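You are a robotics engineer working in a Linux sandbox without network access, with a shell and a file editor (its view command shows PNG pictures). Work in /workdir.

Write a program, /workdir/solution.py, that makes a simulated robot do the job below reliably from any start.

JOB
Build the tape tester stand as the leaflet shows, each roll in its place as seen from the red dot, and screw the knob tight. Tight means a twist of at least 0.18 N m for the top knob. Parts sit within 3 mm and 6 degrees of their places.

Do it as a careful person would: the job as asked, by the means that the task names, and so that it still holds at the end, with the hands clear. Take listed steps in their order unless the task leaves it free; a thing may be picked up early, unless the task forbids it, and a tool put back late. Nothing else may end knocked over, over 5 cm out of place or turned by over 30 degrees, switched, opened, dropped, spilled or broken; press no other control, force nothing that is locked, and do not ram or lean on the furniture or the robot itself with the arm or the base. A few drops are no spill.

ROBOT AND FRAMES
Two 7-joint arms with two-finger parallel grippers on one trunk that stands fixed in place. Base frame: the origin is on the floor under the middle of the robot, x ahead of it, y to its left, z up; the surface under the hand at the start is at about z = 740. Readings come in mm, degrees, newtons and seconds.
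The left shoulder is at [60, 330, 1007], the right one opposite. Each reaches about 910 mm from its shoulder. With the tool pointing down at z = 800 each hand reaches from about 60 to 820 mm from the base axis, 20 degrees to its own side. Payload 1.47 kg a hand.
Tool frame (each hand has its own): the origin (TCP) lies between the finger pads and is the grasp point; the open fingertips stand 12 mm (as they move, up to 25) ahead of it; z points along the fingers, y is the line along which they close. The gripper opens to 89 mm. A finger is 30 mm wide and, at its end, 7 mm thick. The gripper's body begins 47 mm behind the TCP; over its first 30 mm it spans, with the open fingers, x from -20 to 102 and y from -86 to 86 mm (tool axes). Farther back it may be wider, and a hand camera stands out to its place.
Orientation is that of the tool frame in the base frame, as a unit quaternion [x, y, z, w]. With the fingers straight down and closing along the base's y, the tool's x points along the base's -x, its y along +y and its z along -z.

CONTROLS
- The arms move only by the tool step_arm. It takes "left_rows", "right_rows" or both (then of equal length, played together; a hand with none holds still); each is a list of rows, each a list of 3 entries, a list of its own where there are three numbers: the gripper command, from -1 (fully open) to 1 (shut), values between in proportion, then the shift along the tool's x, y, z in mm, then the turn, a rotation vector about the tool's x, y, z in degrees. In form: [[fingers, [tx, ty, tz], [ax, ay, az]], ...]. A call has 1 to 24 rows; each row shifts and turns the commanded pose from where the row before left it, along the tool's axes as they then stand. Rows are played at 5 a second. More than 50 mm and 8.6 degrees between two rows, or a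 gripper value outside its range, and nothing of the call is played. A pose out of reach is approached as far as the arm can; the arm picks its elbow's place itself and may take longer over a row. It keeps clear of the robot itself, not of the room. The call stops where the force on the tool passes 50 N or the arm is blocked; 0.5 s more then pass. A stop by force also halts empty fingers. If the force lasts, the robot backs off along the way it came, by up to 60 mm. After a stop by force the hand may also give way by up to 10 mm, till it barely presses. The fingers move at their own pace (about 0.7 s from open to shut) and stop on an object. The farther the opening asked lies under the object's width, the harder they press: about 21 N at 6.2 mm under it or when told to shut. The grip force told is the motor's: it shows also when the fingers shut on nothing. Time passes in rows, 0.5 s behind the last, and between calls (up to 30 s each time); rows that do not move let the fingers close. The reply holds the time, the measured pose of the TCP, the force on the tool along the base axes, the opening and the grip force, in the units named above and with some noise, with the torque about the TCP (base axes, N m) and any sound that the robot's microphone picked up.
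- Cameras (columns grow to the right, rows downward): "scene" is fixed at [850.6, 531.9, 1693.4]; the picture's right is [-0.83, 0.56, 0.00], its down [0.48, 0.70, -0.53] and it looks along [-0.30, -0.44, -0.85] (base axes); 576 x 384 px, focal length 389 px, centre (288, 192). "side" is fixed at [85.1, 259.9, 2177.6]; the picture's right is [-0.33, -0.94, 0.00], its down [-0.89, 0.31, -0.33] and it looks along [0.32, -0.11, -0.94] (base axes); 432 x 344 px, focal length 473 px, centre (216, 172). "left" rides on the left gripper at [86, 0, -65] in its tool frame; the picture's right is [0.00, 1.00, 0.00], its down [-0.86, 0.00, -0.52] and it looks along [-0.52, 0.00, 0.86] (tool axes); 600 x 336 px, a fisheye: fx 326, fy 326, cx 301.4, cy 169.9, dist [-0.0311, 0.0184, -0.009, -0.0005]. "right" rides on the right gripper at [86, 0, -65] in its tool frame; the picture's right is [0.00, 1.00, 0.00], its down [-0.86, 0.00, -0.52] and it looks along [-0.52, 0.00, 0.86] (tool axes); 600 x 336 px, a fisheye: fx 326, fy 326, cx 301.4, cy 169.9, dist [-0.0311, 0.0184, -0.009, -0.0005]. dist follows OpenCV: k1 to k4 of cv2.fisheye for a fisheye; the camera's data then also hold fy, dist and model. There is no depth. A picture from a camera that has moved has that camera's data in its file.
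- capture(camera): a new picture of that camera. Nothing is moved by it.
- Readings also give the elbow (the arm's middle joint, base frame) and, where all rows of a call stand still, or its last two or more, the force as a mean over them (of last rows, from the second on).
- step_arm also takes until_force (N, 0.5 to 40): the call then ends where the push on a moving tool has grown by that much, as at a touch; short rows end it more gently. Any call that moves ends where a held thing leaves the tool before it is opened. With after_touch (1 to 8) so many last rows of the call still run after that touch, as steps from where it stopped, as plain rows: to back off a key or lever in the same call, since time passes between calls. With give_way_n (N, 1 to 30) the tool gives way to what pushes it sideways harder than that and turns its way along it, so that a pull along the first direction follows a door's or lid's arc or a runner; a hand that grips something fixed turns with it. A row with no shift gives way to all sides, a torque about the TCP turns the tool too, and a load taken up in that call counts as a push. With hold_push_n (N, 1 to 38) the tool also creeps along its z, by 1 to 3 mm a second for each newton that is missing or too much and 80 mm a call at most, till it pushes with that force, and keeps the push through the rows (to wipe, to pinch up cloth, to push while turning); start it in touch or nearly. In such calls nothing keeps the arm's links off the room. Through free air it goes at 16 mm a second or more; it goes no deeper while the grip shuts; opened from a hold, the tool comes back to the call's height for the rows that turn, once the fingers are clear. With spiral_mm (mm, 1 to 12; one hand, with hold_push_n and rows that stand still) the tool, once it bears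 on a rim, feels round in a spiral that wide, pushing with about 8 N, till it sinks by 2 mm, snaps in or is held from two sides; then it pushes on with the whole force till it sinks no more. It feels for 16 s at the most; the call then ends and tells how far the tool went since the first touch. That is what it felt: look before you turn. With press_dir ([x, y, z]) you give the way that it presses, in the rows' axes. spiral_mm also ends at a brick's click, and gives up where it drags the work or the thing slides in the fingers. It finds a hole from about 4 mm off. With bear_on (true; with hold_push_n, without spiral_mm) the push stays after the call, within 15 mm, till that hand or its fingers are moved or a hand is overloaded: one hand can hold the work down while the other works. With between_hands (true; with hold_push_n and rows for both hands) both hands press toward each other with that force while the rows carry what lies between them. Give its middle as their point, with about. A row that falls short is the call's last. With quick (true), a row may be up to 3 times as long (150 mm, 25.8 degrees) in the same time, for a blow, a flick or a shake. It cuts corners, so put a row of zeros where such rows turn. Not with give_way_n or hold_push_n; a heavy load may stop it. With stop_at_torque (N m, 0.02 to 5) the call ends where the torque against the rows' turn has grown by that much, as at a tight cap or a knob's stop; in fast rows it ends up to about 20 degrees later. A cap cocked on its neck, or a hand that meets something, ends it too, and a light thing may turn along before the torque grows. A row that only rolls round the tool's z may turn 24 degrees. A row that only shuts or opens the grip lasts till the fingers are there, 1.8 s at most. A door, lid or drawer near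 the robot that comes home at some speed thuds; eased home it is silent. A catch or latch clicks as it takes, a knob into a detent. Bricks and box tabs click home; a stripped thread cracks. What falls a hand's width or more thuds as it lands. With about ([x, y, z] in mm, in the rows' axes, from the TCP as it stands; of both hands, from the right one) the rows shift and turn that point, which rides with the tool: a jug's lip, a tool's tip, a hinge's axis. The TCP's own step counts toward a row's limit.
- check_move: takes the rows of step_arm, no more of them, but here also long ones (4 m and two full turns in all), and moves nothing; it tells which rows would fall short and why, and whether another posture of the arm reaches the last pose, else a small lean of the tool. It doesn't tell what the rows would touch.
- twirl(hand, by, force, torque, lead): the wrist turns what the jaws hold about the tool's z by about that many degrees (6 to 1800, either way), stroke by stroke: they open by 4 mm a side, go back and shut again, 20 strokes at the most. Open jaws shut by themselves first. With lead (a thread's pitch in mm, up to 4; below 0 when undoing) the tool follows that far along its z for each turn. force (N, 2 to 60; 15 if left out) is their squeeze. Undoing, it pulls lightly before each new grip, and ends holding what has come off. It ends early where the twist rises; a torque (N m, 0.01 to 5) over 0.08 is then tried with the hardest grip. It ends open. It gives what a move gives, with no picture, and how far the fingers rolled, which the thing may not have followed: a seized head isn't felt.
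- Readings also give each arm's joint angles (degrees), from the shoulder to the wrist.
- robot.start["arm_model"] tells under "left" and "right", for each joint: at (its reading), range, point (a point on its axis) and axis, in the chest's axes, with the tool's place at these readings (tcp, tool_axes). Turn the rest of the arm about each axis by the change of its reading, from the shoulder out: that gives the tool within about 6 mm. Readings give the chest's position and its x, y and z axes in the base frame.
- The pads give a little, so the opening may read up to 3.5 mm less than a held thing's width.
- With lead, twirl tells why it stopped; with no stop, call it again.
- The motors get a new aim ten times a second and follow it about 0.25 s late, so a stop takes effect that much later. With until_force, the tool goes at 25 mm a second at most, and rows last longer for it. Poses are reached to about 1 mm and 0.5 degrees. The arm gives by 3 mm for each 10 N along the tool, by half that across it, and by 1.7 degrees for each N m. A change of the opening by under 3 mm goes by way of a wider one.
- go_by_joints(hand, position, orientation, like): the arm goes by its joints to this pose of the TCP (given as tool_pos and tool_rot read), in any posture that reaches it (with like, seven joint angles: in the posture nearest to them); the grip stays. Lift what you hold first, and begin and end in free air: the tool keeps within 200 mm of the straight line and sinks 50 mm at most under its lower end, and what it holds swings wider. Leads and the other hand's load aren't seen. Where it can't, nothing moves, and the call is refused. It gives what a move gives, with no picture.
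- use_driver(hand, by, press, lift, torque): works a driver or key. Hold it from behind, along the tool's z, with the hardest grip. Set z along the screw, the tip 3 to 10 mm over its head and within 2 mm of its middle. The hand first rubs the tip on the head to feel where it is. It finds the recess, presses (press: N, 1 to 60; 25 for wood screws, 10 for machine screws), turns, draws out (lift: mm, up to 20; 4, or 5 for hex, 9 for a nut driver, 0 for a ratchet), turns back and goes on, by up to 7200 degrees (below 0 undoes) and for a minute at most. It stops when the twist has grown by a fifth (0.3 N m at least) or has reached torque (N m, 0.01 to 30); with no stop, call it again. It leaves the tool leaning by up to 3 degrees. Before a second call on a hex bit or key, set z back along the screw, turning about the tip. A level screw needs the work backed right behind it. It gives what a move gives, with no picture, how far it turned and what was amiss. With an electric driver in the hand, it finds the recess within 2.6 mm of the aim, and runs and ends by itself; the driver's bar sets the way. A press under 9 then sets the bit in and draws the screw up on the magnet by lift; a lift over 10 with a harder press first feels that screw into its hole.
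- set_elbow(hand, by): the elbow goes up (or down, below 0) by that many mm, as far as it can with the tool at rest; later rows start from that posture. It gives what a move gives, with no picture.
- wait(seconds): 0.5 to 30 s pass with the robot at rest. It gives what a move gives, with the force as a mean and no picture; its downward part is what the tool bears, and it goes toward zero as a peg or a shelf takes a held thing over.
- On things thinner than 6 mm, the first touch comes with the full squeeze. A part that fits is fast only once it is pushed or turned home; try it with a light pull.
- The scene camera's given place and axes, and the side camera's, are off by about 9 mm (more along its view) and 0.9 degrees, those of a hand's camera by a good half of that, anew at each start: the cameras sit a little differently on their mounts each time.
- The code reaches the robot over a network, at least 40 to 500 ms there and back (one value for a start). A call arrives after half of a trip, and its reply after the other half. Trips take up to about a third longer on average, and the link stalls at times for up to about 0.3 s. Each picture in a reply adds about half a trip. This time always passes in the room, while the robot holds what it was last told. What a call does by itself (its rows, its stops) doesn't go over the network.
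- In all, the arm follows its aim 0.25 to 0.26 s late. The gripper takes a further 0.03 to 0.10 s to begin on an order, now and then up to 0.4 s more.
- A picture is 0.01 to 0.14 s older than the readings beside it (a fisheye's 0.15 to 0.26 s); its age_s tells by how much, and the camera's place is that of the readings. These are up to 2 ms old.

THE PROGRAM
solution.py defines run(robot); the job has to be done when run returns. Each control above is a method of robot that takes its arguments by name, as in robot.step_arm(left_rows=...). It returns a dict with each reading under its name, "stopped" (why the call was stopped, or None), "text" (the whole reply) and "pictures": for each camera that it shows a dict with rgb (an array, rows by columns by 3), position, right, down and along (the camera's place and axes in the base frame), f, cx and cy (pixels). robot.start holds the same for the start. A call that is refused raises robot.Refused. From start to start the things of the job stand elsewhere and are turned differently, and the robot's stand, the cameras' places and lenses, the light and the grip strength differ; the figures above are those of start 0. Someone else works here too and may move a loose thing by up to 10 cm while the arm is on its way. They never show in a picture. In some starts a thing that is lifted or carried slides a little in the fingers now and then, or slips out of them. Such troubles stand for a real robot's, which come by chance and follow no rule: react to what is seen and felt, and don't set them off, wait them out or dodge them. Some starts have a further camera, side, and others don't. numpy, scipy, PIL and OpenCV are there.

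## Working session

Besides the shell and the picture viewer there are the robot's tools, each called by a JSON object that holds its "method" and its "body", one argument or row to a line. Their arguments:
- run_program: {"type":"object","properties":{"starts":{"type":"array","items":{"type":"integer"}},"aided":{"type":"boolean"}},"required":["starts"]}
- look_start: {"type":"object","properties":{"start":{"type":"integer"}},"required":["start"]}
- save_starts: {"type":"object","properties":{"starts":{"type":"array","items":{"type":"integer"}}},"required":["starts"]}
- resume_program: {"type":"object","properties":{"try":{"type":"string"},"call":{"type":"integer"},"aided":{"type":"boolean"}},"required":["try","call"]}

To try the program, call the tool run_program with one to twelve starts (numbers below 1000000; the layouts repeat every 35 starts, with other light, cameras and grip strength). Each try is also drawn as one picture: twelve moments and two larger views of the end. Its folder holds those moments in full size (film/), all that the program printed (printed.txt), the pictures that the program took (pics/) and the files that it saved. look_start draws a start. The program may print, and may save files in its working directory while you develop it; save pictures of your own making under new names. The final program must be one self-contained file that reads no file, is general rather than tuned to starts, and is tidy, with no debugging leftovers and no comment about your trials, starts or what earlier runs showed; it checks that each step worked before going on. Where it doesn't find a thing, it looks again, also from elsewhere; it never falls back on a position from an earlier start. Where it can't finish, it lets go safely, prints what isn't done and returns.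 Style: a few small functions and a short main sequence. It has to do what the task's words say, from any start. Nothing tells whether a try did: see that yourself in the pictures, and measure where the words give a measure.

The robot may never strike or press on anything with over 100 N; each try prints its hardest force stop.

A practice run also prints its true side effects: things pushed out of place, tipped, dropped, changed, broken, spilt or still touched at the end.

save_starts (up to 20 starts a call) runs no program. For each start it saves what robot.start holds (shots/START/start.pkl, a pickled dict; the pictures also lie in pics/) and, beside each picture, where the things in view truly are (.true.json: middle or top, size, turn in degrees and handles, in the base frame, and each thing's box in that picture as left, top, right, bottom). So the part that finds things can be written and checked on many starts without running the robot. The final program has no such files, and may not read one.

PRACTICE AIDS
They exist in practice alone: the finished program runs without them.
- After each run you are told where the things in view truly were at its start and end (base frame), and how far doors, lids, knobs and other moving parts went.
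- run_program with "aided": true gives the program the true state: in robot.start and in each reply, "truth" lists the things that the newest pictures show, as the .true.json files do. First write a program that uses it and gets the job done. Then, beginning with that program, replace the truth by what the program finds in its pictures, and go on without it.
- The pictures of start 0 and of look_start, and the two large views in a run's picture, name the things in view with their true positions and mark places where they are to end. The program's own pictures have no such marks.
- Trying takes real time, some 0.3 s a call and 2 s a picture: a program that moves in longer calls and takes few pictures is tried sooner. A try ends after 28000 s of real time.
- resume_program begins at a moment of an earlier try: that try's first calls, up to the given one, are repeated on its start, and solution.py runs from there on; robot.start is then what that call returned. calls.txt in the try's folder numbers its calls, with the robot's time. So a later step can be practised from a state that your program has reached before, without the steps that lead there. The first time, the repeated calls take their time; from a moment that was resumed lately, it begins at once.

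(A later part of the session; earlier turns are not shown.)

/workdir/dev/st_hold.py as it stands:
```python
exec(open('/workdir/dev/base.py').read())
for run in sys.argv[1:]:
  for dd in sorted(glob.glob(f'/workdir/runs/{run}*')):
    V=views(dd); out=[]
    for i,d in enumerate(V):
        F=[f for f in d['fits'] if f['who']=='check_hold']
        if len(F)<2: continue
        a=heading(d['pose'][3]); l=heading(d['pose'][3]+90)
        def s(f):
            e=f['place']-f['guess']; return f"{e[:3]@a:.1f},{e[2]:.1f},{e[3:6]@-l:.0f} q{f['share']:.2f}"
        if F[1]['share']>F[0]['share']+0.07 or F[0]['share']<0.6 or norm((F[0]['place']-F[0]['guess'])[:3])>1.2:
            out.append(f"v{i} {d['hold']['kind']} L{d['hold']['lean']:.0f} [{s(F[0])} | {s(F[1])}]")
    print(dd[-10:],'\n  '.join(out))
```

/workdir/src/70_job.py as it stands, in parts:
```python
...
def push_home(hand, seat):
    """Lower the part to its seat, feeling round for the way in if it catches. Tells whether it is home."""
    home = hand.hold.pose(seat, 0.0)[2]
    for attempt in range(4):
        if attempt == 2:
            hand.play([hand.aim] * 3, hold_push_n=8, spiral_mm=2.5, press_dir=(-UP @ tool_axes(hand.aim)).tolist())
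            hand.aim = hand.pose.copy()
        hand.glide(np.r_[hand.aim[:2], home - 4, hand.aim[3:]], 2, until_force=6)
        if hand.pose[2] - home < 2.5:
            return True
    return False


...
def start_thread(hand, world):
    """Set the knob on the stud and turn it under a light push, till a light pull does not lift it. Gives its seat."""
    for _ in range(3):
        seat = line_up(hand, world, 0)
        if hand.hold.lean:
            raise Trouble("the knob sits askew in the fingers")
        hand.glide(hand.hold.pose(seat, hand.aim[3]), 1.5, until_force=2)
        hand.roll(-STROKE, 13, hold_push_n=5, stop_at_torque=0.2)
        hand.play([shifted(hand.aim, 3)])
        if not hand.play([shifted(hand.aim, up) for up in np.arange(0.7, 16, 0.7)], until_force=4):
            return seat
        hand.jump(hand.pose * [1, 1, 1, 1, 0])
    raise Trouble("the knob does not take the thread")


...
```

```bash
cd /workdir && sed -n '752,820p' runs/020_start16/log.txt | grep -v " wait " | sed 's/hold_push_n/p/; s/stop_at_torque/t/; s/(.*hand): the torque.*//' | cut -c1-175 | head -42; for n in 6 7 8 9 10 11 13 15 17; do echo "-- $n: $(grep "stop_at_torque': 0.15" runs/020_start$n/log.txt | sed -E 's/^#[0-9]+ [0-9.]+ (.) .* F \[([-0-9.]*), ([-0-9.]*),.*/\1\2,\3/' | tr '\n' ' ')"; done
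```

```text
   fit v119 find_stand [ 507.9 -100.4  833.6    0.     0.   188.8] d [ 1.5  -0.31  0.    0.    0.   -0.2 ] q 0.67
#651 1138.0 r go_b  at [ 505.7 -100.4  984.7  177.1    0.2] e [ 0. -0. -0.] w 31.5/25.2 F [-0.6, 0.2, -0.1]  
#652 1140.7 r step {'until_force': 4} at [ 505.1 -100.   932.7  177.1    0.1] e [-0.9  0.4  0.7] w 31.5/24.6 F [0.0, 0.0, 0.2]  
   fit v120 check_hold [ 506.6 -100.   902.6    0.     0.4  119.9] d [-0.28  0.03  0.15  0.02  0.43  0.  ] q 0.85
   fit v120 check_hold [505.2 -99.9 903.3   0.1   1.3 119.9] d [-1.71  0.1   0.87  0.07  1.35  0.  ] q 0.90
   fit v120 line_up [ 508.1 -100.3  833.6    0.     0.   189. ] d [0.2  0.11 0.   0.   0.   0.17] q 0.47
#655 1143.0 r step {'until_force': 4} at [ 506.2 -100.6  930.5  177.1    0.2] e [-0.3 -0.3  0.7] w 31.5/25.3 F [-0.4, -0.5, -0.2]  
#656 1145.1 r step {'until_force': 2} at [ 506.  -100.5  921.3  177.     0. ] e [-0.5 -0.2  6.5] w 31.5/25.1 F [2.0, -0.5, 0.6] TOUCH 
#657 1150.6 r step {'p': 5, 't': 0.2} at [ 506.3 -100.9  920.2 -122.6   -0.1] e [ 0.3 -0.4 -1.1] w 31.5/25.7 F [1.4, -1.1, 5.0] T [-0.02, 0.05, 0.0]  
#658 1151.4 r step  at [ 506.3 -100.8  920.2 -122.6    0. ] e [ 0.3 -0.3 -4.1] w 31.5/25.0 F [1.5, -1.8, 1.9]  
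#659 1153.0 r step {'until_force': 4} at [ 503.8 -100.1  920.2 -122.5    0.1] e [ -2.2   0.4 -19.5] w 31.5/25.0 F [-3.6, -0.6, 1.1] TOUCH 
#660 1154.1 r step  at [ 504.8 -100.3  920.3 -122.5    0.1] e [ 1.  -0.2  0.1] w 43.4/0.1 F [0.7, 0.0, -0.7]  
#661 1155.1 r go_b  at [ 508.2  -99.7  915.5 -122.5    0.2] e [ 0.  0. -0.] w 43.4/0.1 F [0.4, -0.2, 0.2]  
#662 1158.5 r step  at [507.9 -98.9 915.6 177.4   0. ] e [-0.2  1.4  0.4] w 43.4/0.0 F [-0.4, 0.2, -0.1]  
#663 1159.8 r step  at [ 507.8 -100.1  915.3  177.3    0. ] e [-0.3  0.2  0.1] w 31.7/25.4 F [0.3, -0.3, 0.1]  
#664 1164.4 r step {'p': 5.08, 't': 0.15} at [ 511.3  -97.4  918.1 -122.8   -0.6] e [3.2 2.9 2.9] w 31.7/25.2 F [4.1, 3.3, 3.8] T [0.04, -0.08, 0.01]  
#665 1166.3 r step  at [ 512.1  -97.2  917.4 -122.9   -0.5] e [4.  3.1 2.2] w 44.5/0.1 F [0.2, 0.3, -0.4]  
#666 1167.1 r go_b  at [ 508.1 -100.8  914.7 -123.    -0. ] e [ 0. -0. -0.] w 44.5/0.1 F [0.4, -0.5, -0.4]  
#667 1170.5 r step  at [ 508.2 -100.3  915.5  177.3   -0.1] e [ 0.1 -0.   0.3] w 44.8/1.1 F [0.7, 1.3, 1.0]  
#668 1171.6 r step  at [508.7 -97.3 917.8 177.5  -0.1] e [0.6 3.  2.6] w 31.5/24.8 F [0.4, 5.2, 2.0]  
#669 1176.2 r step {'p': 4.960000000000001, 't': 0.15} at [ 505.6  -98.8  917.5 -122.4    0.3] e [-2.5  1.5  2.3] w 31.2/25.1 F [-7.7, -0.6, 7.3] T [0.12, 0.31, 0.1]  
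#670 1178.2 r step  at [ 504.9  -99.1  916.3 -122.5    0.3] e [-3.2  1.2  1.1] w 44.3/0.0 F [0.3, 0.6, -0.1]  
#671 1179.2 r go_b  at [ 507.8  -99.6  915.2 -122.9   -0.2] e [-0.  0.  0.] w 44.8/0.6 F [-1.3, 0.7, 0.0]  
#672 1182.7 r step  at [ 507.5 -100.   914.5  177.1    0. ] e [-0.6  0.3 -0.7] w 44.5/0.0 F [-0.5, 0.1, 0.1]  
#673 1184.0 r step  at [508.  -96.  916.9 177.5  -0.2] e [-0.1  4.3  1.7] w 31.3/25.1 F [0.2, 4.5, 2.7]  
#674 1189.1 r step {'p': 5.0200000000000005, 't': 0.15} at [ 509.4 -103.8  915.7 -123.    -0. ] e [ 1.3 -3.5  0.5] w 31.3/25.2 F [-2.0, -7.2, 7.4] T [-0.1, 0.06, 0.02]  
#675 1191.5 r step  at [ 508.3 -106.6  914.1 -123.1    0.2] e [ 0.2 -6.3 -1.1] w 44.2/0.0 F [-0.9, -0.5, 0.5]  
#676 1192.3 r go_b  at [ 507.1  -99.9  915.3 -123.1    0.2] e [-0.  0.  0.] w 44.2/0.0 F [0.2, -0.4, 0.1]  
#677 1195.7 r step  at [ 507.9 -101.7  915.3  177.3    0.2] e [-0.2 -1.4  0.1] w 45.1/2.0 F [-1.8, -2.9, -0.2]  
#678 1197.3 r step  at [ 508.9 -102.4  917.   177.4    0.1] e [ 0.8 -2.1  1.8] w 31.6/25.2 F [-1.0, -4.4, 3.0]  
#679 1201.9 r step {'p': 5.04, 't': 0.15} at [ 511.1  -98.6  912.7 -122.4   -0.5] e [ 3.   1.7 -2.5] w 31.4/25.1 F [5.7, 1.6, 5.1] T [0.04, 0.02, 0.01]  
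#680 1203.8 r step  at [ 511.9  -98.   912.9 -122.    -0.4] e [ 3.8  2.3 -2.3] w 44.3/0.1 F [-0.6, -0.3, 0.2]  
#681 1204.7 r go_b  at [ 507.8  -99.9  915.  -123.    -0.1] e [-0.  0. -0.] w 44.3/0.2 F [-0.4, 0.3, -0.2]  
#682 1208.2 r step  at [ 508.2 -100.2  914.5  177.4    0.1] e [ 0.1  0.1 -0.7] w 44.3/0.1 F [0.9, -0.3, -0.1]  
#683 1209.3 r step  at [508.1 -98.1 915.3 177.5   0. ] e [0.  2.2 0.1] w 31.2/24.6 F [-0.5, 2.8, 0.3]  
#684 1213.9 r step {'p': 4.920000000000001, 't': 0.15} at [ 507.5 -102.5  916.4 -122.8    0.1] e [-0.6 -2.2  1.2] w 31.2/25.0 F [-3.1, -6.0, 6.5] T [0.04, 0.03, 0.01]  
#685 1215.8 r step  at [ 506.1 -104.4  915.9 -122.7    0.1] e [-2.  -4.1  0.7] w 44.2/0.1 F [-0.5, -0.2, 0.5]  
#686 1216.6 r go_b  at [ 508.1 -100.   915.  -122.6    0.1] e [ 0.  0. -0.] w 44.2/0.1 F [0.2, -0.7, 0.4]  
#687 1220.2 r step  at [506.6 -99.8 915.7 177.3  -0. ] e [-1.5  0.5  0.5] w 44.2/0.0 F [-0.1, -0.2, -1.3]  
#688 1221.2 r step  at [ 507.1 -102.1  915.5  177.     0.1] e [-1.  -1.8  0.3] w 31.5/25.0 F [-1.2, -2.6, 0.0]  
#689 1225.8 r step {'p': 5.0, 't': 0.15} at [ 507.1 -102.4  914.6 -122.7    0.2] e [-1.  -2.1 -0.6] w 31.5/25.1 F [-2.9, -3.7, 4.3] T [0.0, 0.05, 0.03]  
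#690 1227.2 r step  at [ 507.  -102.5  914.6 -122.6    0.2] e [-1.1 -2.2 -0.6] w 43.8/0.1 F [-0.1, 0.5, 0.1]  
-- 6: r-1.7,1.4 r-1.8,0.1 r-1.6,-0.6 r-2.5,1.2 r-2.0,0.9 r-1.5,1.4 r-0.4,-0.2 
-- 7: r-0.8,4.1 r-2.8,3.8 r-2.5,1.1 r-1.8,4.4 r-0.9,3.0 r-3.8,1.8 r-0.6,-0.4 
-- 8: r-1.3,-4.0 r0.0,-5.3 r-1.4,-5.0 r-1.7,-4.3 r-1.7,-3.0 r-0.9,-2.2 r0.1,0.6 
-- 9: l-4.5,1.2 l-4.9,1.2 l0.1,3.1 l-3.7,1.5 l-2.9,1.2 l-1.5,1.4 l-0.5,0.0 
-- 10: r-1.2,0.3 r-4.1,-2.1 r-1.8,-0.5 r-0.8,-1.5 r-1.5,1.6 r0.8,0.4 r0.2,0.4 
-- 11: r-1.5,-1.4 r0.0,-0.4 r-3.8,-2.7 r-0.4,-2.2 r-2.4,-0.6 r-1.3,0.7 r-0.8,-1.9 
-- 13: r-2.1,-0.9 r-2.2,-2.5 r-2.6,-2.2 r-3.1,-1.6 r0.0,0.3 r0.1,-0.6 r-0.2,-0.5 
-- 15: r-3.5,-3.2 r-2.3,-1.5 r-1.6,-1.8 r-0.7,-3.3 r-2.8,-0.4 r-3.0,-1.1 r0.3,0.1 
-- 17: l0.1,3.8 l-1.6,2.7 l-0.5,1.7 l-0.3,2.6 l0.2,2.1 l0.5,1.7 l0.4,0.0 
```

```bash
cd /workdir && sed -n '112,131p;150,157p;205,211p' runs/020_start7/log.txt | grep -v " wait \|check_hold" | cut -c1-170; echo; sed -n '460,468p' runs/020_start10/log.txt | grep -v " wait \|check_hold" | cut -c1-170; echo; python dev/st_hold.py 020 | cut -c1-100
```

```text
   fit v21 find_stand [558.7 -45.  740.    0.    0.  180. ] d [-0.01 -0.06  0.    0.    0.    0.11] q 0.97
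#103 171.3 l go_b  at [546.1 -44.1 984.5  90.1  12.2] e [-0.  0. -0.] w 25.5/28.1 F [0.5, -0.2, 0.2]  
#104 174.4 l step {'until_force': 4} at [560.1 -55.2 937.5  90.2  12.1] e [-33.8  25.8 123.6] w 25.5/28.2 F [-0.1, -0.2, 0.2] TOUCH 
TROUBLE the hand met something on its way
STEP peg 1 round 1 call 104
#105 175.8 l step  at [559.9 -54.6 985.2  90.1  12.2] e [-0.2  0.6  0.2] w 25.5/28.0 F [0.0, 0.3, -0.2]  
#106 177.6 l go_b  at [490.4 -96.9 985.   25.2  12.2] e [-0. -0.  0.] w 25.5/27.9 F [-0.2, -0.3, -0.2]  
#107 179.7 l go_b  at [ 420.6 -139.3  985.2  -39.8   12. ] e [-0. -0.  0.] w 25.5/28.1 F [0.6, 0.2, 0.3]  
#108 187.1 l step {'until_force': 4} at [ 420.8 -140.3  811.7  -39.9   12. ] e [ 0.4 -0.9 -1.2] w 25.5/27.5 F [-0.1, -0.5, -1.1]  
#109 190.1 l step {'until_force': 3} at [ 421.1 -139.9  783.   -39.9   12. ] e [ 0.7 -0.5  4.1] w 25.5/27.9 F [0.6, 0.2, 1.1] TOUCH 
#110 191.1 l step  at [ 421.3 -140.2  782.7  -39.9   12. ] e [ 0.2 -0.3 -0.3] w 35.2/0.0 F [1.0, 0.0, -0.2]  
#111 192.7 l step  at [ 421.7 -140.5  818.   -39.9   12. ] e [ 0.6 -0.6  0. ] w 35.7/0.0 F [0.0, -0.1, -0.1]  
#112 195.2 l step  at [ 420.4 -139.   984.5  -39.9   12. ] e [-0.7  0.9 -0.5] w 35.7/0.1 F [-0.2, -0.1, -0.3]  
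#113 196.4 l step  at [ 420.5 -139.1  983.7  -39.9   12. ] e [-0.6  0.8 -1.3] w 88.7/0.1 F [-1.1, 0.2, 0.3]  
#114 197.2 r step  at [ 380.  -330.1 1150.1    0.    -0. ] e [ 0.  -0.1  0.1] w 88.9/0.2 F [-0.2, -0.1, -0.5]  
TROUBLE go_by_joints was refused: it found no way there; nothing moved
#115 197.2 r go_b  at [ 380.  -330.1 1150.1    0.    -0. ] e [ 0. -0.  0.] w 88.9/0.2 F [-0.2, -0.1, -0.5]  
#137 228.7 l go_b  at [ 350.1  599.8 1099.7    0.1    0.1] e [-0.  0. -0.] w 88.7/0.0 F [0.5, -0.5, 0.0]  
#138 229.9 r step  at [ 745.1 -320.  1105.3    0.    27. ] e [0.1 0.  0.3] w 44.1/0.0 F [0.5, -0.2, -0.2]  
#139 232.1 r go_b  at [ 588.6  -21.2 1044.9   20.4   25.9] e [-0.  0. -0.] w 43.7/0.0 F [-0.4, 0.2, -0.6]  
#140 233.5 r go_b  at [432.4 277.5 984.7  39.9  24.9] e [-0.  0. -0.] w 43.7/0.0 F [-0.3, -0.6, -0.7]  
#141 241.0 r step {'until_force': 4} at [429.8 277.9 830.2  39.9  25.1] e [-1.4 -0.8  0.2] w 43.7/0.0 F [0.1, 0.6, 0.3]  
   fit v28 sight [433.5 280.6 740.    0.    0.  -27.4] d [ 0. -0.  0.  0.  0.  0.] q 0.00
TROUBLE the peg is not where it was
#190 324.7 l step {'until_force': 3} at [ 422.  -140.1  783.3  -40.2   12.1] e [ 0.8 -0.1  4.5] w 25.4/27.8 F [0.3, 1.0, 0.3] TOUCH 
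#191 325.7 l step  at [ 422.2 -140.4  783.1  -40.2   12.1] e [ 0.2 -0.3 -0.2] w 34.9/0.1 F [-0.2, -0.3, -0.4]  
#192 327.3 l step  at [ 421.4 -140.7  818.7  -40.2   12.1] e [-0.6 -0.6  0.4] w 34.9/0.0 F [0.4, 0.8, -0.5]  
#193 329.8 l step  at [ 421.2 -141.   984.7  -40.2   12.1] e [-0.8 -0.9 -0.3] w 34.9/0.1 F [-1.5, 0.0, 0.0]  
#194 331.0 l step  at [ 421.6 -141.   985.3  -40.2   12.1] e [-0.4 -0.9  0.3] w 88.7/0.1 F [1.1, 0.2, 0.4]  
#195 332.5 r step  at [ 379.8 -330.  1150.1    0.1    0.1] e [-0.2  0.   0.1] w 88.9/0.1 F [0.2, 0.6, 0.5]  
TROUBLE go_by_joints was refused: it found no way there; nothing moved

#393 675.5 l step {'until_force': 4} at [809.7 295.1 784.9 -60.   25.1] e [ 1.6 -0.3 -0.1] w 43.5/0.1 F [-0.1, -0.2, -0.5]  
   fit v73 sight [809.5 292.4 740.    0.    0.  -32.8] d [-0.13 -0.37  0.    0.    0.    0.  ] q 0.96
#396 677.9 l step  at [809.6 295.2 784.8 -60.   25.1] e [ 1.5 -0.2 -0.2] w 25.7/28.2 F [-0.9, 0.1, 0.0]  
#397 679.5 l step  at [809.3 294.1 829.9 -60.   25.1] e [ 1.2 -1.3 -0.1] w 25.7/28.2 F [0.2, -0.8, 0.1]  
#398 681.9 l step  at [779.  295.1 984.6 -59.9  25. ] e [ 0.9 -1.7 -0.4] w 25.7/27.8 F [-1.2, 0.4, -0.3]  
#399 683.6 l go_b  at [ 683.9  142.8  985.2 -123.9   15. ] e [-0. -0.  0.] w 25.7/28.1 F [0.6, -0.6, 0.5]  
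TROUBLE go_by_joints was refused: it found no way there; nothing moved
#400 683.6 l go_b  at [ 683.9  142.8  985.2 -123.9   15. ] e [-0. -0.  0.] w 25.7/28.1 F [0.6, -0.6, 0.5]  

20_start10 v29 peg L25 [0.1,-0.0,-0 q0.89 | 2.6,1.8,3 q1.00]
  v116 knob L0 [0.3,0.5,0 q0.79 | 2.6,1.9,2 q0.88]
20_start11 v69 peg L12 [-0.1,0.0,-0 q0.75 | -2.5,-0.1,-5 q0.93]
  v70 peg L12 [0.0,0.2,-0 q0.71 | -0.9,0.5,-3 q0.79]
20_start12 v23 peg L25 [0.2,-2.9,0 q0.96 | 1.4,-2.4,1 q1.00]
  v74 peg L25 [0.2,-3.5,0 q1.00 | 2.0,-2.9,3 q1.00]
  v78 peg L25 [0.2,-1.7,-0 q0.96 | 1.6,-1.3,2 q0.96]
  v99 roll L25 [-1.2,-3.0,1 q0.76 | -1.3,-3.1,1 q0.79]
20_start13 v149 knob L0 [0.2,0.1,1 q0.83 | 0.9,0.5,1 q0.90]
20_start14 v15 peg L25 [0.3,-2.7,-0 q0.93 | 3.6,-0.8,4 q0.93]
  v24 peg L12 [-0.0,0.3,-1 q0.71 | -3.4,0.0,-7 q0.93]
  v25 peg L12 [0.0,-0.2,-0 q0.71 | -3.1,-0.9,-5 q0.79]
20_start15 v14 peg L35 [-0.0,-1.8,1 q1.00 | 1.1,-1.7,2 q1.00]
  v29 peg L25 [-0.1,0.3,0 q0.89 | 0.3,0.6,1 q0.96]
  v59 peg L25 [0.1,0.3,-0 q0.81 | 0.6,1.0,-0 q0.93]
  v74 peg L25 [-0.1,-1.8,1 q0.96 | -0.4,-2.5,1 q0.96]
  v76 peg L25 [0.2,-0.1,-0 q0.64 | -6.5,2.6,-15 q1.00]
  v77 peg L25 [0.1,0.7,-4 q0.85 | -2.4,0.1,-8 q0.96]
  v78 peg L29 [-0.1,1.9,-0 q0.86 | -2.9,1.9,-5 q0.92]
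  v79 peg L29 [0.0,0.5,-1 q0.93 | -3.2,-0.7,-5 q1.00]
  v103 roll L25 [-0.6,-1.3,-2 q0.90 | -0.9,-1.7,-2 q0.90]
  v116 knob L0 [0.1,0.0,0 q0.85 | 1.2,0.6,1 q0.93]
20_start16 v85 peg L25 [0.0,0.1,-0 q0.81 | -0.3,1.4,-2 q0.89]
  v119 knob L0 [0.3,0.4,0 q0.79 | 2.0,1.2,1 q0.90]
20_start17 v26 peg L25 [-0.2,0.9,0 q0.93 | -0.4,0.8,-0 q1.00]
  v61 peg L12 [-0.1,0.2,-0 q0.75 | -3.7,-0.8,-6 q0.93]
  v71 peg L12 [-0.3,0.4,0 q0.71 | -5.0,-1.2,-6 q0.86]
  v72 peg L12 [-0.0,0.0,-0 q0.57 | -3.0,-1.7,-2 q0.61]
  v115 knob L0 [0.2,1.2,1 q0.88 | 1.9,2.2,2 q0.88]
020_start6 v68 peg L25 [-0.1,1.3,0 q1.00 | 0.6,2.1,1 q1.00]
020_start7 v21 peg L12 [-0.1,0.2,-0 q0.71 | -3.3,-0.6,-5 q0.89]
  v37 peg L12 [-0.0,0.4,-1 q0.79 | -2.5,-0.1,-5 q0.89]
  v46 peg L12 [-0.0,0.2,-1 q0.79 | -2.8,-0.5,-4 q0.86]
  v55 peg L12 [0.0,0.1,-0 q0.75 | -2.9,-0.5,-5 q0.82]
  v56 peg L12 [0.0,0.2,-1 q0.75 | -2.6,-0.3,-5 q0.82]
  v65 peg L25 [-0.0,1.2,-0 q0.86 | 1.1,2.2,1 q0.93]
  v101 peg L35 [-0.2,0.2,1 q0.73 | 3.9,1.3,6 q0.89]
020_start8 v33 peg L25 [0.1,1.5,-1 q0.80 | 0.3,2.0,-1 q0.83]
  v101 roll L12 [-0.1,-0.0,-1 q0.80 | -0.7,-0.6,-1 q0.89]
020_start9 v27 peg L25 [-0.0,1.1,-0 q0.85 | 1.9,2.9,2 q0.89]
  v32 peg L25 [-0.1,0.4,0 q0.79 | 1.7,1.9,2 q0.86]
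  v37 peg L25 [-0.0,0.4,0 q0.82 | 2.2,2.1,3 q0.89]
  v77 peg L12 [0.0,0.7,-2 q0.79 | -2.0,0.5,-4 q0.86]
```

```bash
cd /workdir; ls; wc -l src/*.py; nproc
```

```text
__pycache__
dev
pics
runs
shots
solution.py
src
start0
view
   97 src/10_head.py
  123 src/20_see.py
  160 src/30_fit.py
  178 src/40_world.py
  155 src/50_plan.py
  123 src/60_hand.py
  286 src/70_job.py
   53 src/80_run.py
   51 src/90_dev.py
 1226 total
2
```

```bash
cd /workdir; cat src/10_head.py src/20_see.py
```

```text
"""Build the tape tester stand: pegs, rolls, shelf, pegs, rolls, knob.

Lengths are in mm and angles in degrees, in the base frame. A hand's pose is
[x, y, z, yaw, lean]: the TCP, the direction of the hand's camera side, and how
far the fingers point toward that side. The fingers always close level.
"""
from collections import defaultdict
from contextlib import suppress
from dataclasses import dataclass, field
from functools import partial
from itertools import product

import cv2
import numpy as np
from scipy.ndimage import gaussian_filter1d, map_coordinates
from scipy.optimize import least_squares, linear_sum_assignment
from scipy.spatial.transform import Rotation

TABLE = 740.0
UP = np.array([0.0, 0.0, 1.0])
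SIGN = {"left": 1, "right": -1}


class Trouble(Exception):
    """A step did not work out."""


# ---------------------------------------------------------------- geometry

def wrap(angle):
    return (angle + 180.0) % 360.0 - 180.0


def heading(angle):
    a = np.radians(angle)
    return np.stack([np.cos(a), np.sin(a), np.zeros_like(a)], -1)


def bearing(v):
    return np.degrees(np.arctan2(v[..., 1], v[..., 0]))


def norm(v):
    return np.linalg.norm(v, axis=-1)


def unit(v):
    return v / (norm(v)[..., None] + 1e-9)


def dot(a, b):
    return (a * b).sum(-1)


def circle(centre, radius, count):
    return centre + radius * heading(np.arange(count) * 360.0 / count)


def tool_axes(pose):
    """The tool's x, y and z as the columns of a matrix, for one pose or many."""
    side, lean = heading(pose[..., 3]), np.radians(pose[..., 4:5])
    x = side * np.cos(lean) + UP * np.sin(lean)
    z = side * np.sin(lean) - UP * np.cos(lean)
    return np.stack([x, np.cross(z, x), z], -1)


def shoulder(side):
    return np.array([60.0, 330.0 * SIGN[side], 1007.0])


def posture(side, pose):
    """Joint angles with the elbow straight up, and whether they are comfortable."""
    upper, fore = 297.7, 351.2
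    axes = tool_axes(pose)
    x, z = axes[..., 0], axes[..., 2]
    flange = pose[..., :3] - 247.0 * z - shoulder(side)
    forearm = unit(flange * [1, 1, 0])
    for _ in range(8):
        offset = unit(forearm - dot(forearm, z)[..., None] * z)
        wrist = flange - 76.0 * offset
        span, out = norm(wrist), norm(wrist[..., :2])
        rise = np.arctan2(wrist[..., 2], out)
        bend = [np.arccos(np.clip((a * a + span ** 2 - b * b) / (2 * a * span), -1, 1))
                for a, b in ((upper, fore), (fore, upper))]
        pitch = rise - bend[1] - np.radians(12.75)
        level = unit(wrist * [1, 1, 0])
        forearm = level * np.cos(pitch)[..., None] + UP * np.sin(pitch)[..., None]
    across = np.cross(UP, level)
    j2 = 79.84 - np.degrees(rise + bend[0])
    j5 = np.degrees(np.arctan2(-dot(z, across), dot(z, np.cross(across, forearm))))
    j6 = np.degrees(np.arccos(np.clip(dot(forearm, z), -1, 1)))
    j7 = np.degrees(np.arctan2(dot(np.cross(x, offset), z), dot(x, offset)))
    s = SIGN[side]
    joints = np.stack([-s * bearing(wrist), j2, 0 * j2, 90 - j2 - np.degrees(pitch), s * j5, j6, s * j7], -1)
    elbow_y = upper * np.cos(rise + bend[0]) * level[..., 1]
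    off_wall = (side == "left") | (elbow_y > np.minimum(-55, wrist[..., 1]))
    return joints, off_wall & (span < 640) & (out > 190) & (abs(j5) < 80) & (j6 > 22) & (abs(j7) < 166)


# ------------------------------------------------------------------ seeing

class View:
    """A hand camera's picture, with the camera's true mount and the table made neutral."""

    def __init__(self, picture, tcp, mount, grey):
        self.picture, self.tcp = picture, tcp
        self.set_mount(mount)
        self.rgb = (picture["rgb"] / grey).astype(np.float32)
        self.hue, self.saturation, value = cv2.split(cv2.cvtColor(self.rgb, cv2.COLOR_RGB2HSV))
        self.wood = self.tint(27, 62, 0.1) & (self.rgb[..., 0] - self.rgb[..., 2] > 0.22)
        fingers = (value < 0.45) & (self.saturation < 0.35) & (np.arange(len(value))[:, None] > 205)
        self.clear = 1 - cv2.morphologyEx(fingers.astype(np.float32), cv2.MORPH_OPEN, np.ones((7, 7)))

    def set_mount(self, mount):
        """The mount is the lens's offset from the TCP and its small turn, both in the stated axes."""
        axes = stated_axes(self.picture)
        self.eye = self.tcp + mount[:3] @ axes
        self.axes = Rotation.from_rotvec(mount[3:], degrees=True).as_matrix().T @ axes

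    def project(self, points):
        q = (points - self.eye) @ self.axes.T
        r = norm(q[..., :2]) + 1e-9
        angle = np.minimum(np.arctan2(r, q[..., 2]), 1.3)
        bent = angle * np.polyval([*self.picture["dist"][::-1], 1], angle * angle)
        return q[..., :2] * (self.picture["f"] * bent / r)[..., None] + [self.picture["cx"], self.picture["cy"]]

    def read(self, image, pixels):
        pixels = pixels.astype(np.float32)
        return cv2.remap(image.astype(np.float32), pixels, None, cv2.INTER_LINEAR, borderValue=0)

    def tint(self, low, high, saturation):
        return (self.hue > low) & (self.hue < high) & (self.saturation > saturation)


def stated_axes(picture):
    return np.array([picture[k] for k in ("right", "down", "along")])


def table_grey(picture):
    rgb = picture["rgb"].reshape(-1, 3).astype(float)
    return np.median(rgb[(rgb.min(1) > 60) & (rgb[:, 2] > 0.8 * rgb.max(1))], 0)


CELL = 1.5


def grid(low, high):
    x, y = np.meshgrid(np.arange(low[0], high[0], CELL), np.arange(low[1], high[1], CELL), indexing="ij")
    return np.stack([x, y, np.full_like(x, TABLE)], -1).astype(np.float32)


def ring_mean(image, inner, outer):
    steps = np.arange(-int(outer / CELL) - 1, int(outer / CELL) + 2) * CELL
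    r = np.hypot(steps[:, None], steps)
    kernel = np.clip((r - inner) / CELL + 0.5, 0, 1) * np.clip((outer - r) / CELL + 0.5, 0, 1)
    return cv2.filter2D(image, -1, kernel / kernel.sum())


def signs_of_things(view, cells):
    """Per kind of thing: how much each table cell looks like its middle, and whether it is in sight."""
    low, middle, high = (view.project(cells + h * UP) for h in (6, 21, 36))
    wood = view.read(view.wood, middle)
    brown = [view.read(view.tint(10, 28, 0.25), level) for level in (low, middle, high)]
    green = view.read(view.tint(120, 175, 0.12), middle)
    colour = np.log(view.read(view.rgb, middle) + 0.12)
    core, tape, bore, around = (ring_mean(colour, *r) for r in ((13.7, 15.5), (17, 20), (0, 11), (26, 32)))
    blotchy = np.sqrt(abs(ring_mean(colour ** 2, 17, 20) - tape ** 2).sum(2))
    white = core.min(2) - np.maximum(tape.min(2), ring_mean(colour, 10, 12.5).min(2))
    paper = cv2.blur(np.log(view.read(view.rgb.min(2), low) + 0.12), (3, 3))
    clear = view.read(view.clear, middle)
    small, large = ring_mean(clear, 0, 24), ring_mean(clear, 55, 85)
    return {
        "foot": (ring_mean(wood, 64, 75) - ring_mean(wood, 82, 92), large),
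        "shelf": (ring_mean(wood, 55, 65) - ring_mean(wood, 71, 77), large),
        "peg": (np.minimum(ring_mean(brown[0], 0, 8), ring_mean(brown[2], 0, 8)) - ring_mean(brown[1], 26, 32), small),
        "knob": (ring_mean(green, 0, 14) - ring_mean(green, 24, 30), small),
        "roll": (2 * np.minimum(norm(tape - bore), norm(tape - around)) - 2 * blotchy + 2 * np.maximum(white, 0), small),
        "tray": (view.read(view.wood, low), small),
        "edge": (np.clip(cv2.filter2D(paper, -1, np.c_[[-1.0, 0, 0, 0, 0, 0, 1]]) / 0.3, 0, 1), small),
    }


def likeness(views, cells):
    """Blend the signs from all views, the steep ones counting most."""
    total, weights = defaultdict(float), defaultdict(lambda: 1e-3)
    for view in views:
        steep = unit(view.eye - cells)[..., 2] ** 6
        for kind, (score, seen) in signs_of_things(view, cells).items():
            weight = steep * np.clip(seen * 10 - 9, 0, 1)
            total[kind] += weight * score
            weights[kind] += weight
    return {kind: total[kind] / weights[kind] for kind in total}


def peaks(cells, score, least, apart):
    score, found = score.copy(), []
    while score.max() > least:
        found.append(cells.reshape(-1, 3)[score.argmax()].astype(float))
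        score[norm(cells - found[-1]) < apart] = 0
    return found


def find_leaflet(cells, edge):
    """The middle of the leaflet's lower edge, and the way that it leans."""
    best = (0, None, None)
    for yaw in np.arange(-15.0, 15.1, 1.0):
        half = 210 * heading(yaw + 90)[1::-1] / CELL
        kernel = cv2.line(np.zeros((81, 285)), *(np.round([142, 40] + s * half).astype(int) for s in (1, -1)), 1)
        match = cv2.filter2D(edge, -1, kernel / kernel.sum(), borderType=cv2.BORDER_CONSTANT)
        if match.max() > best[0]:
            best = match.max(), cells.reshape(-1, 3)[match.argmax()].astype(float), yaw
    return best


def find_trays(cells, wood):
    """The four corners of each tray."""
    solid = cv2.morphologyEx((wood > 0.5).astype(np.uint8), cv2.MORPH_OPEN, np.ones((11, 11)))
    patches = [p for p in cv2.findContours(solid, cv2.RETR_EXTERNAL, cv2.CHAIN_APPROX_SIMPLE)[0]
               if cv2.contourArea(p) * CELL ** 2 > 9000]
    return [cells[0, 0, :2] + CELL * cv2.boxPoints(cv2.minAreaRect(p))[:, ::-1] for p in patches]
```

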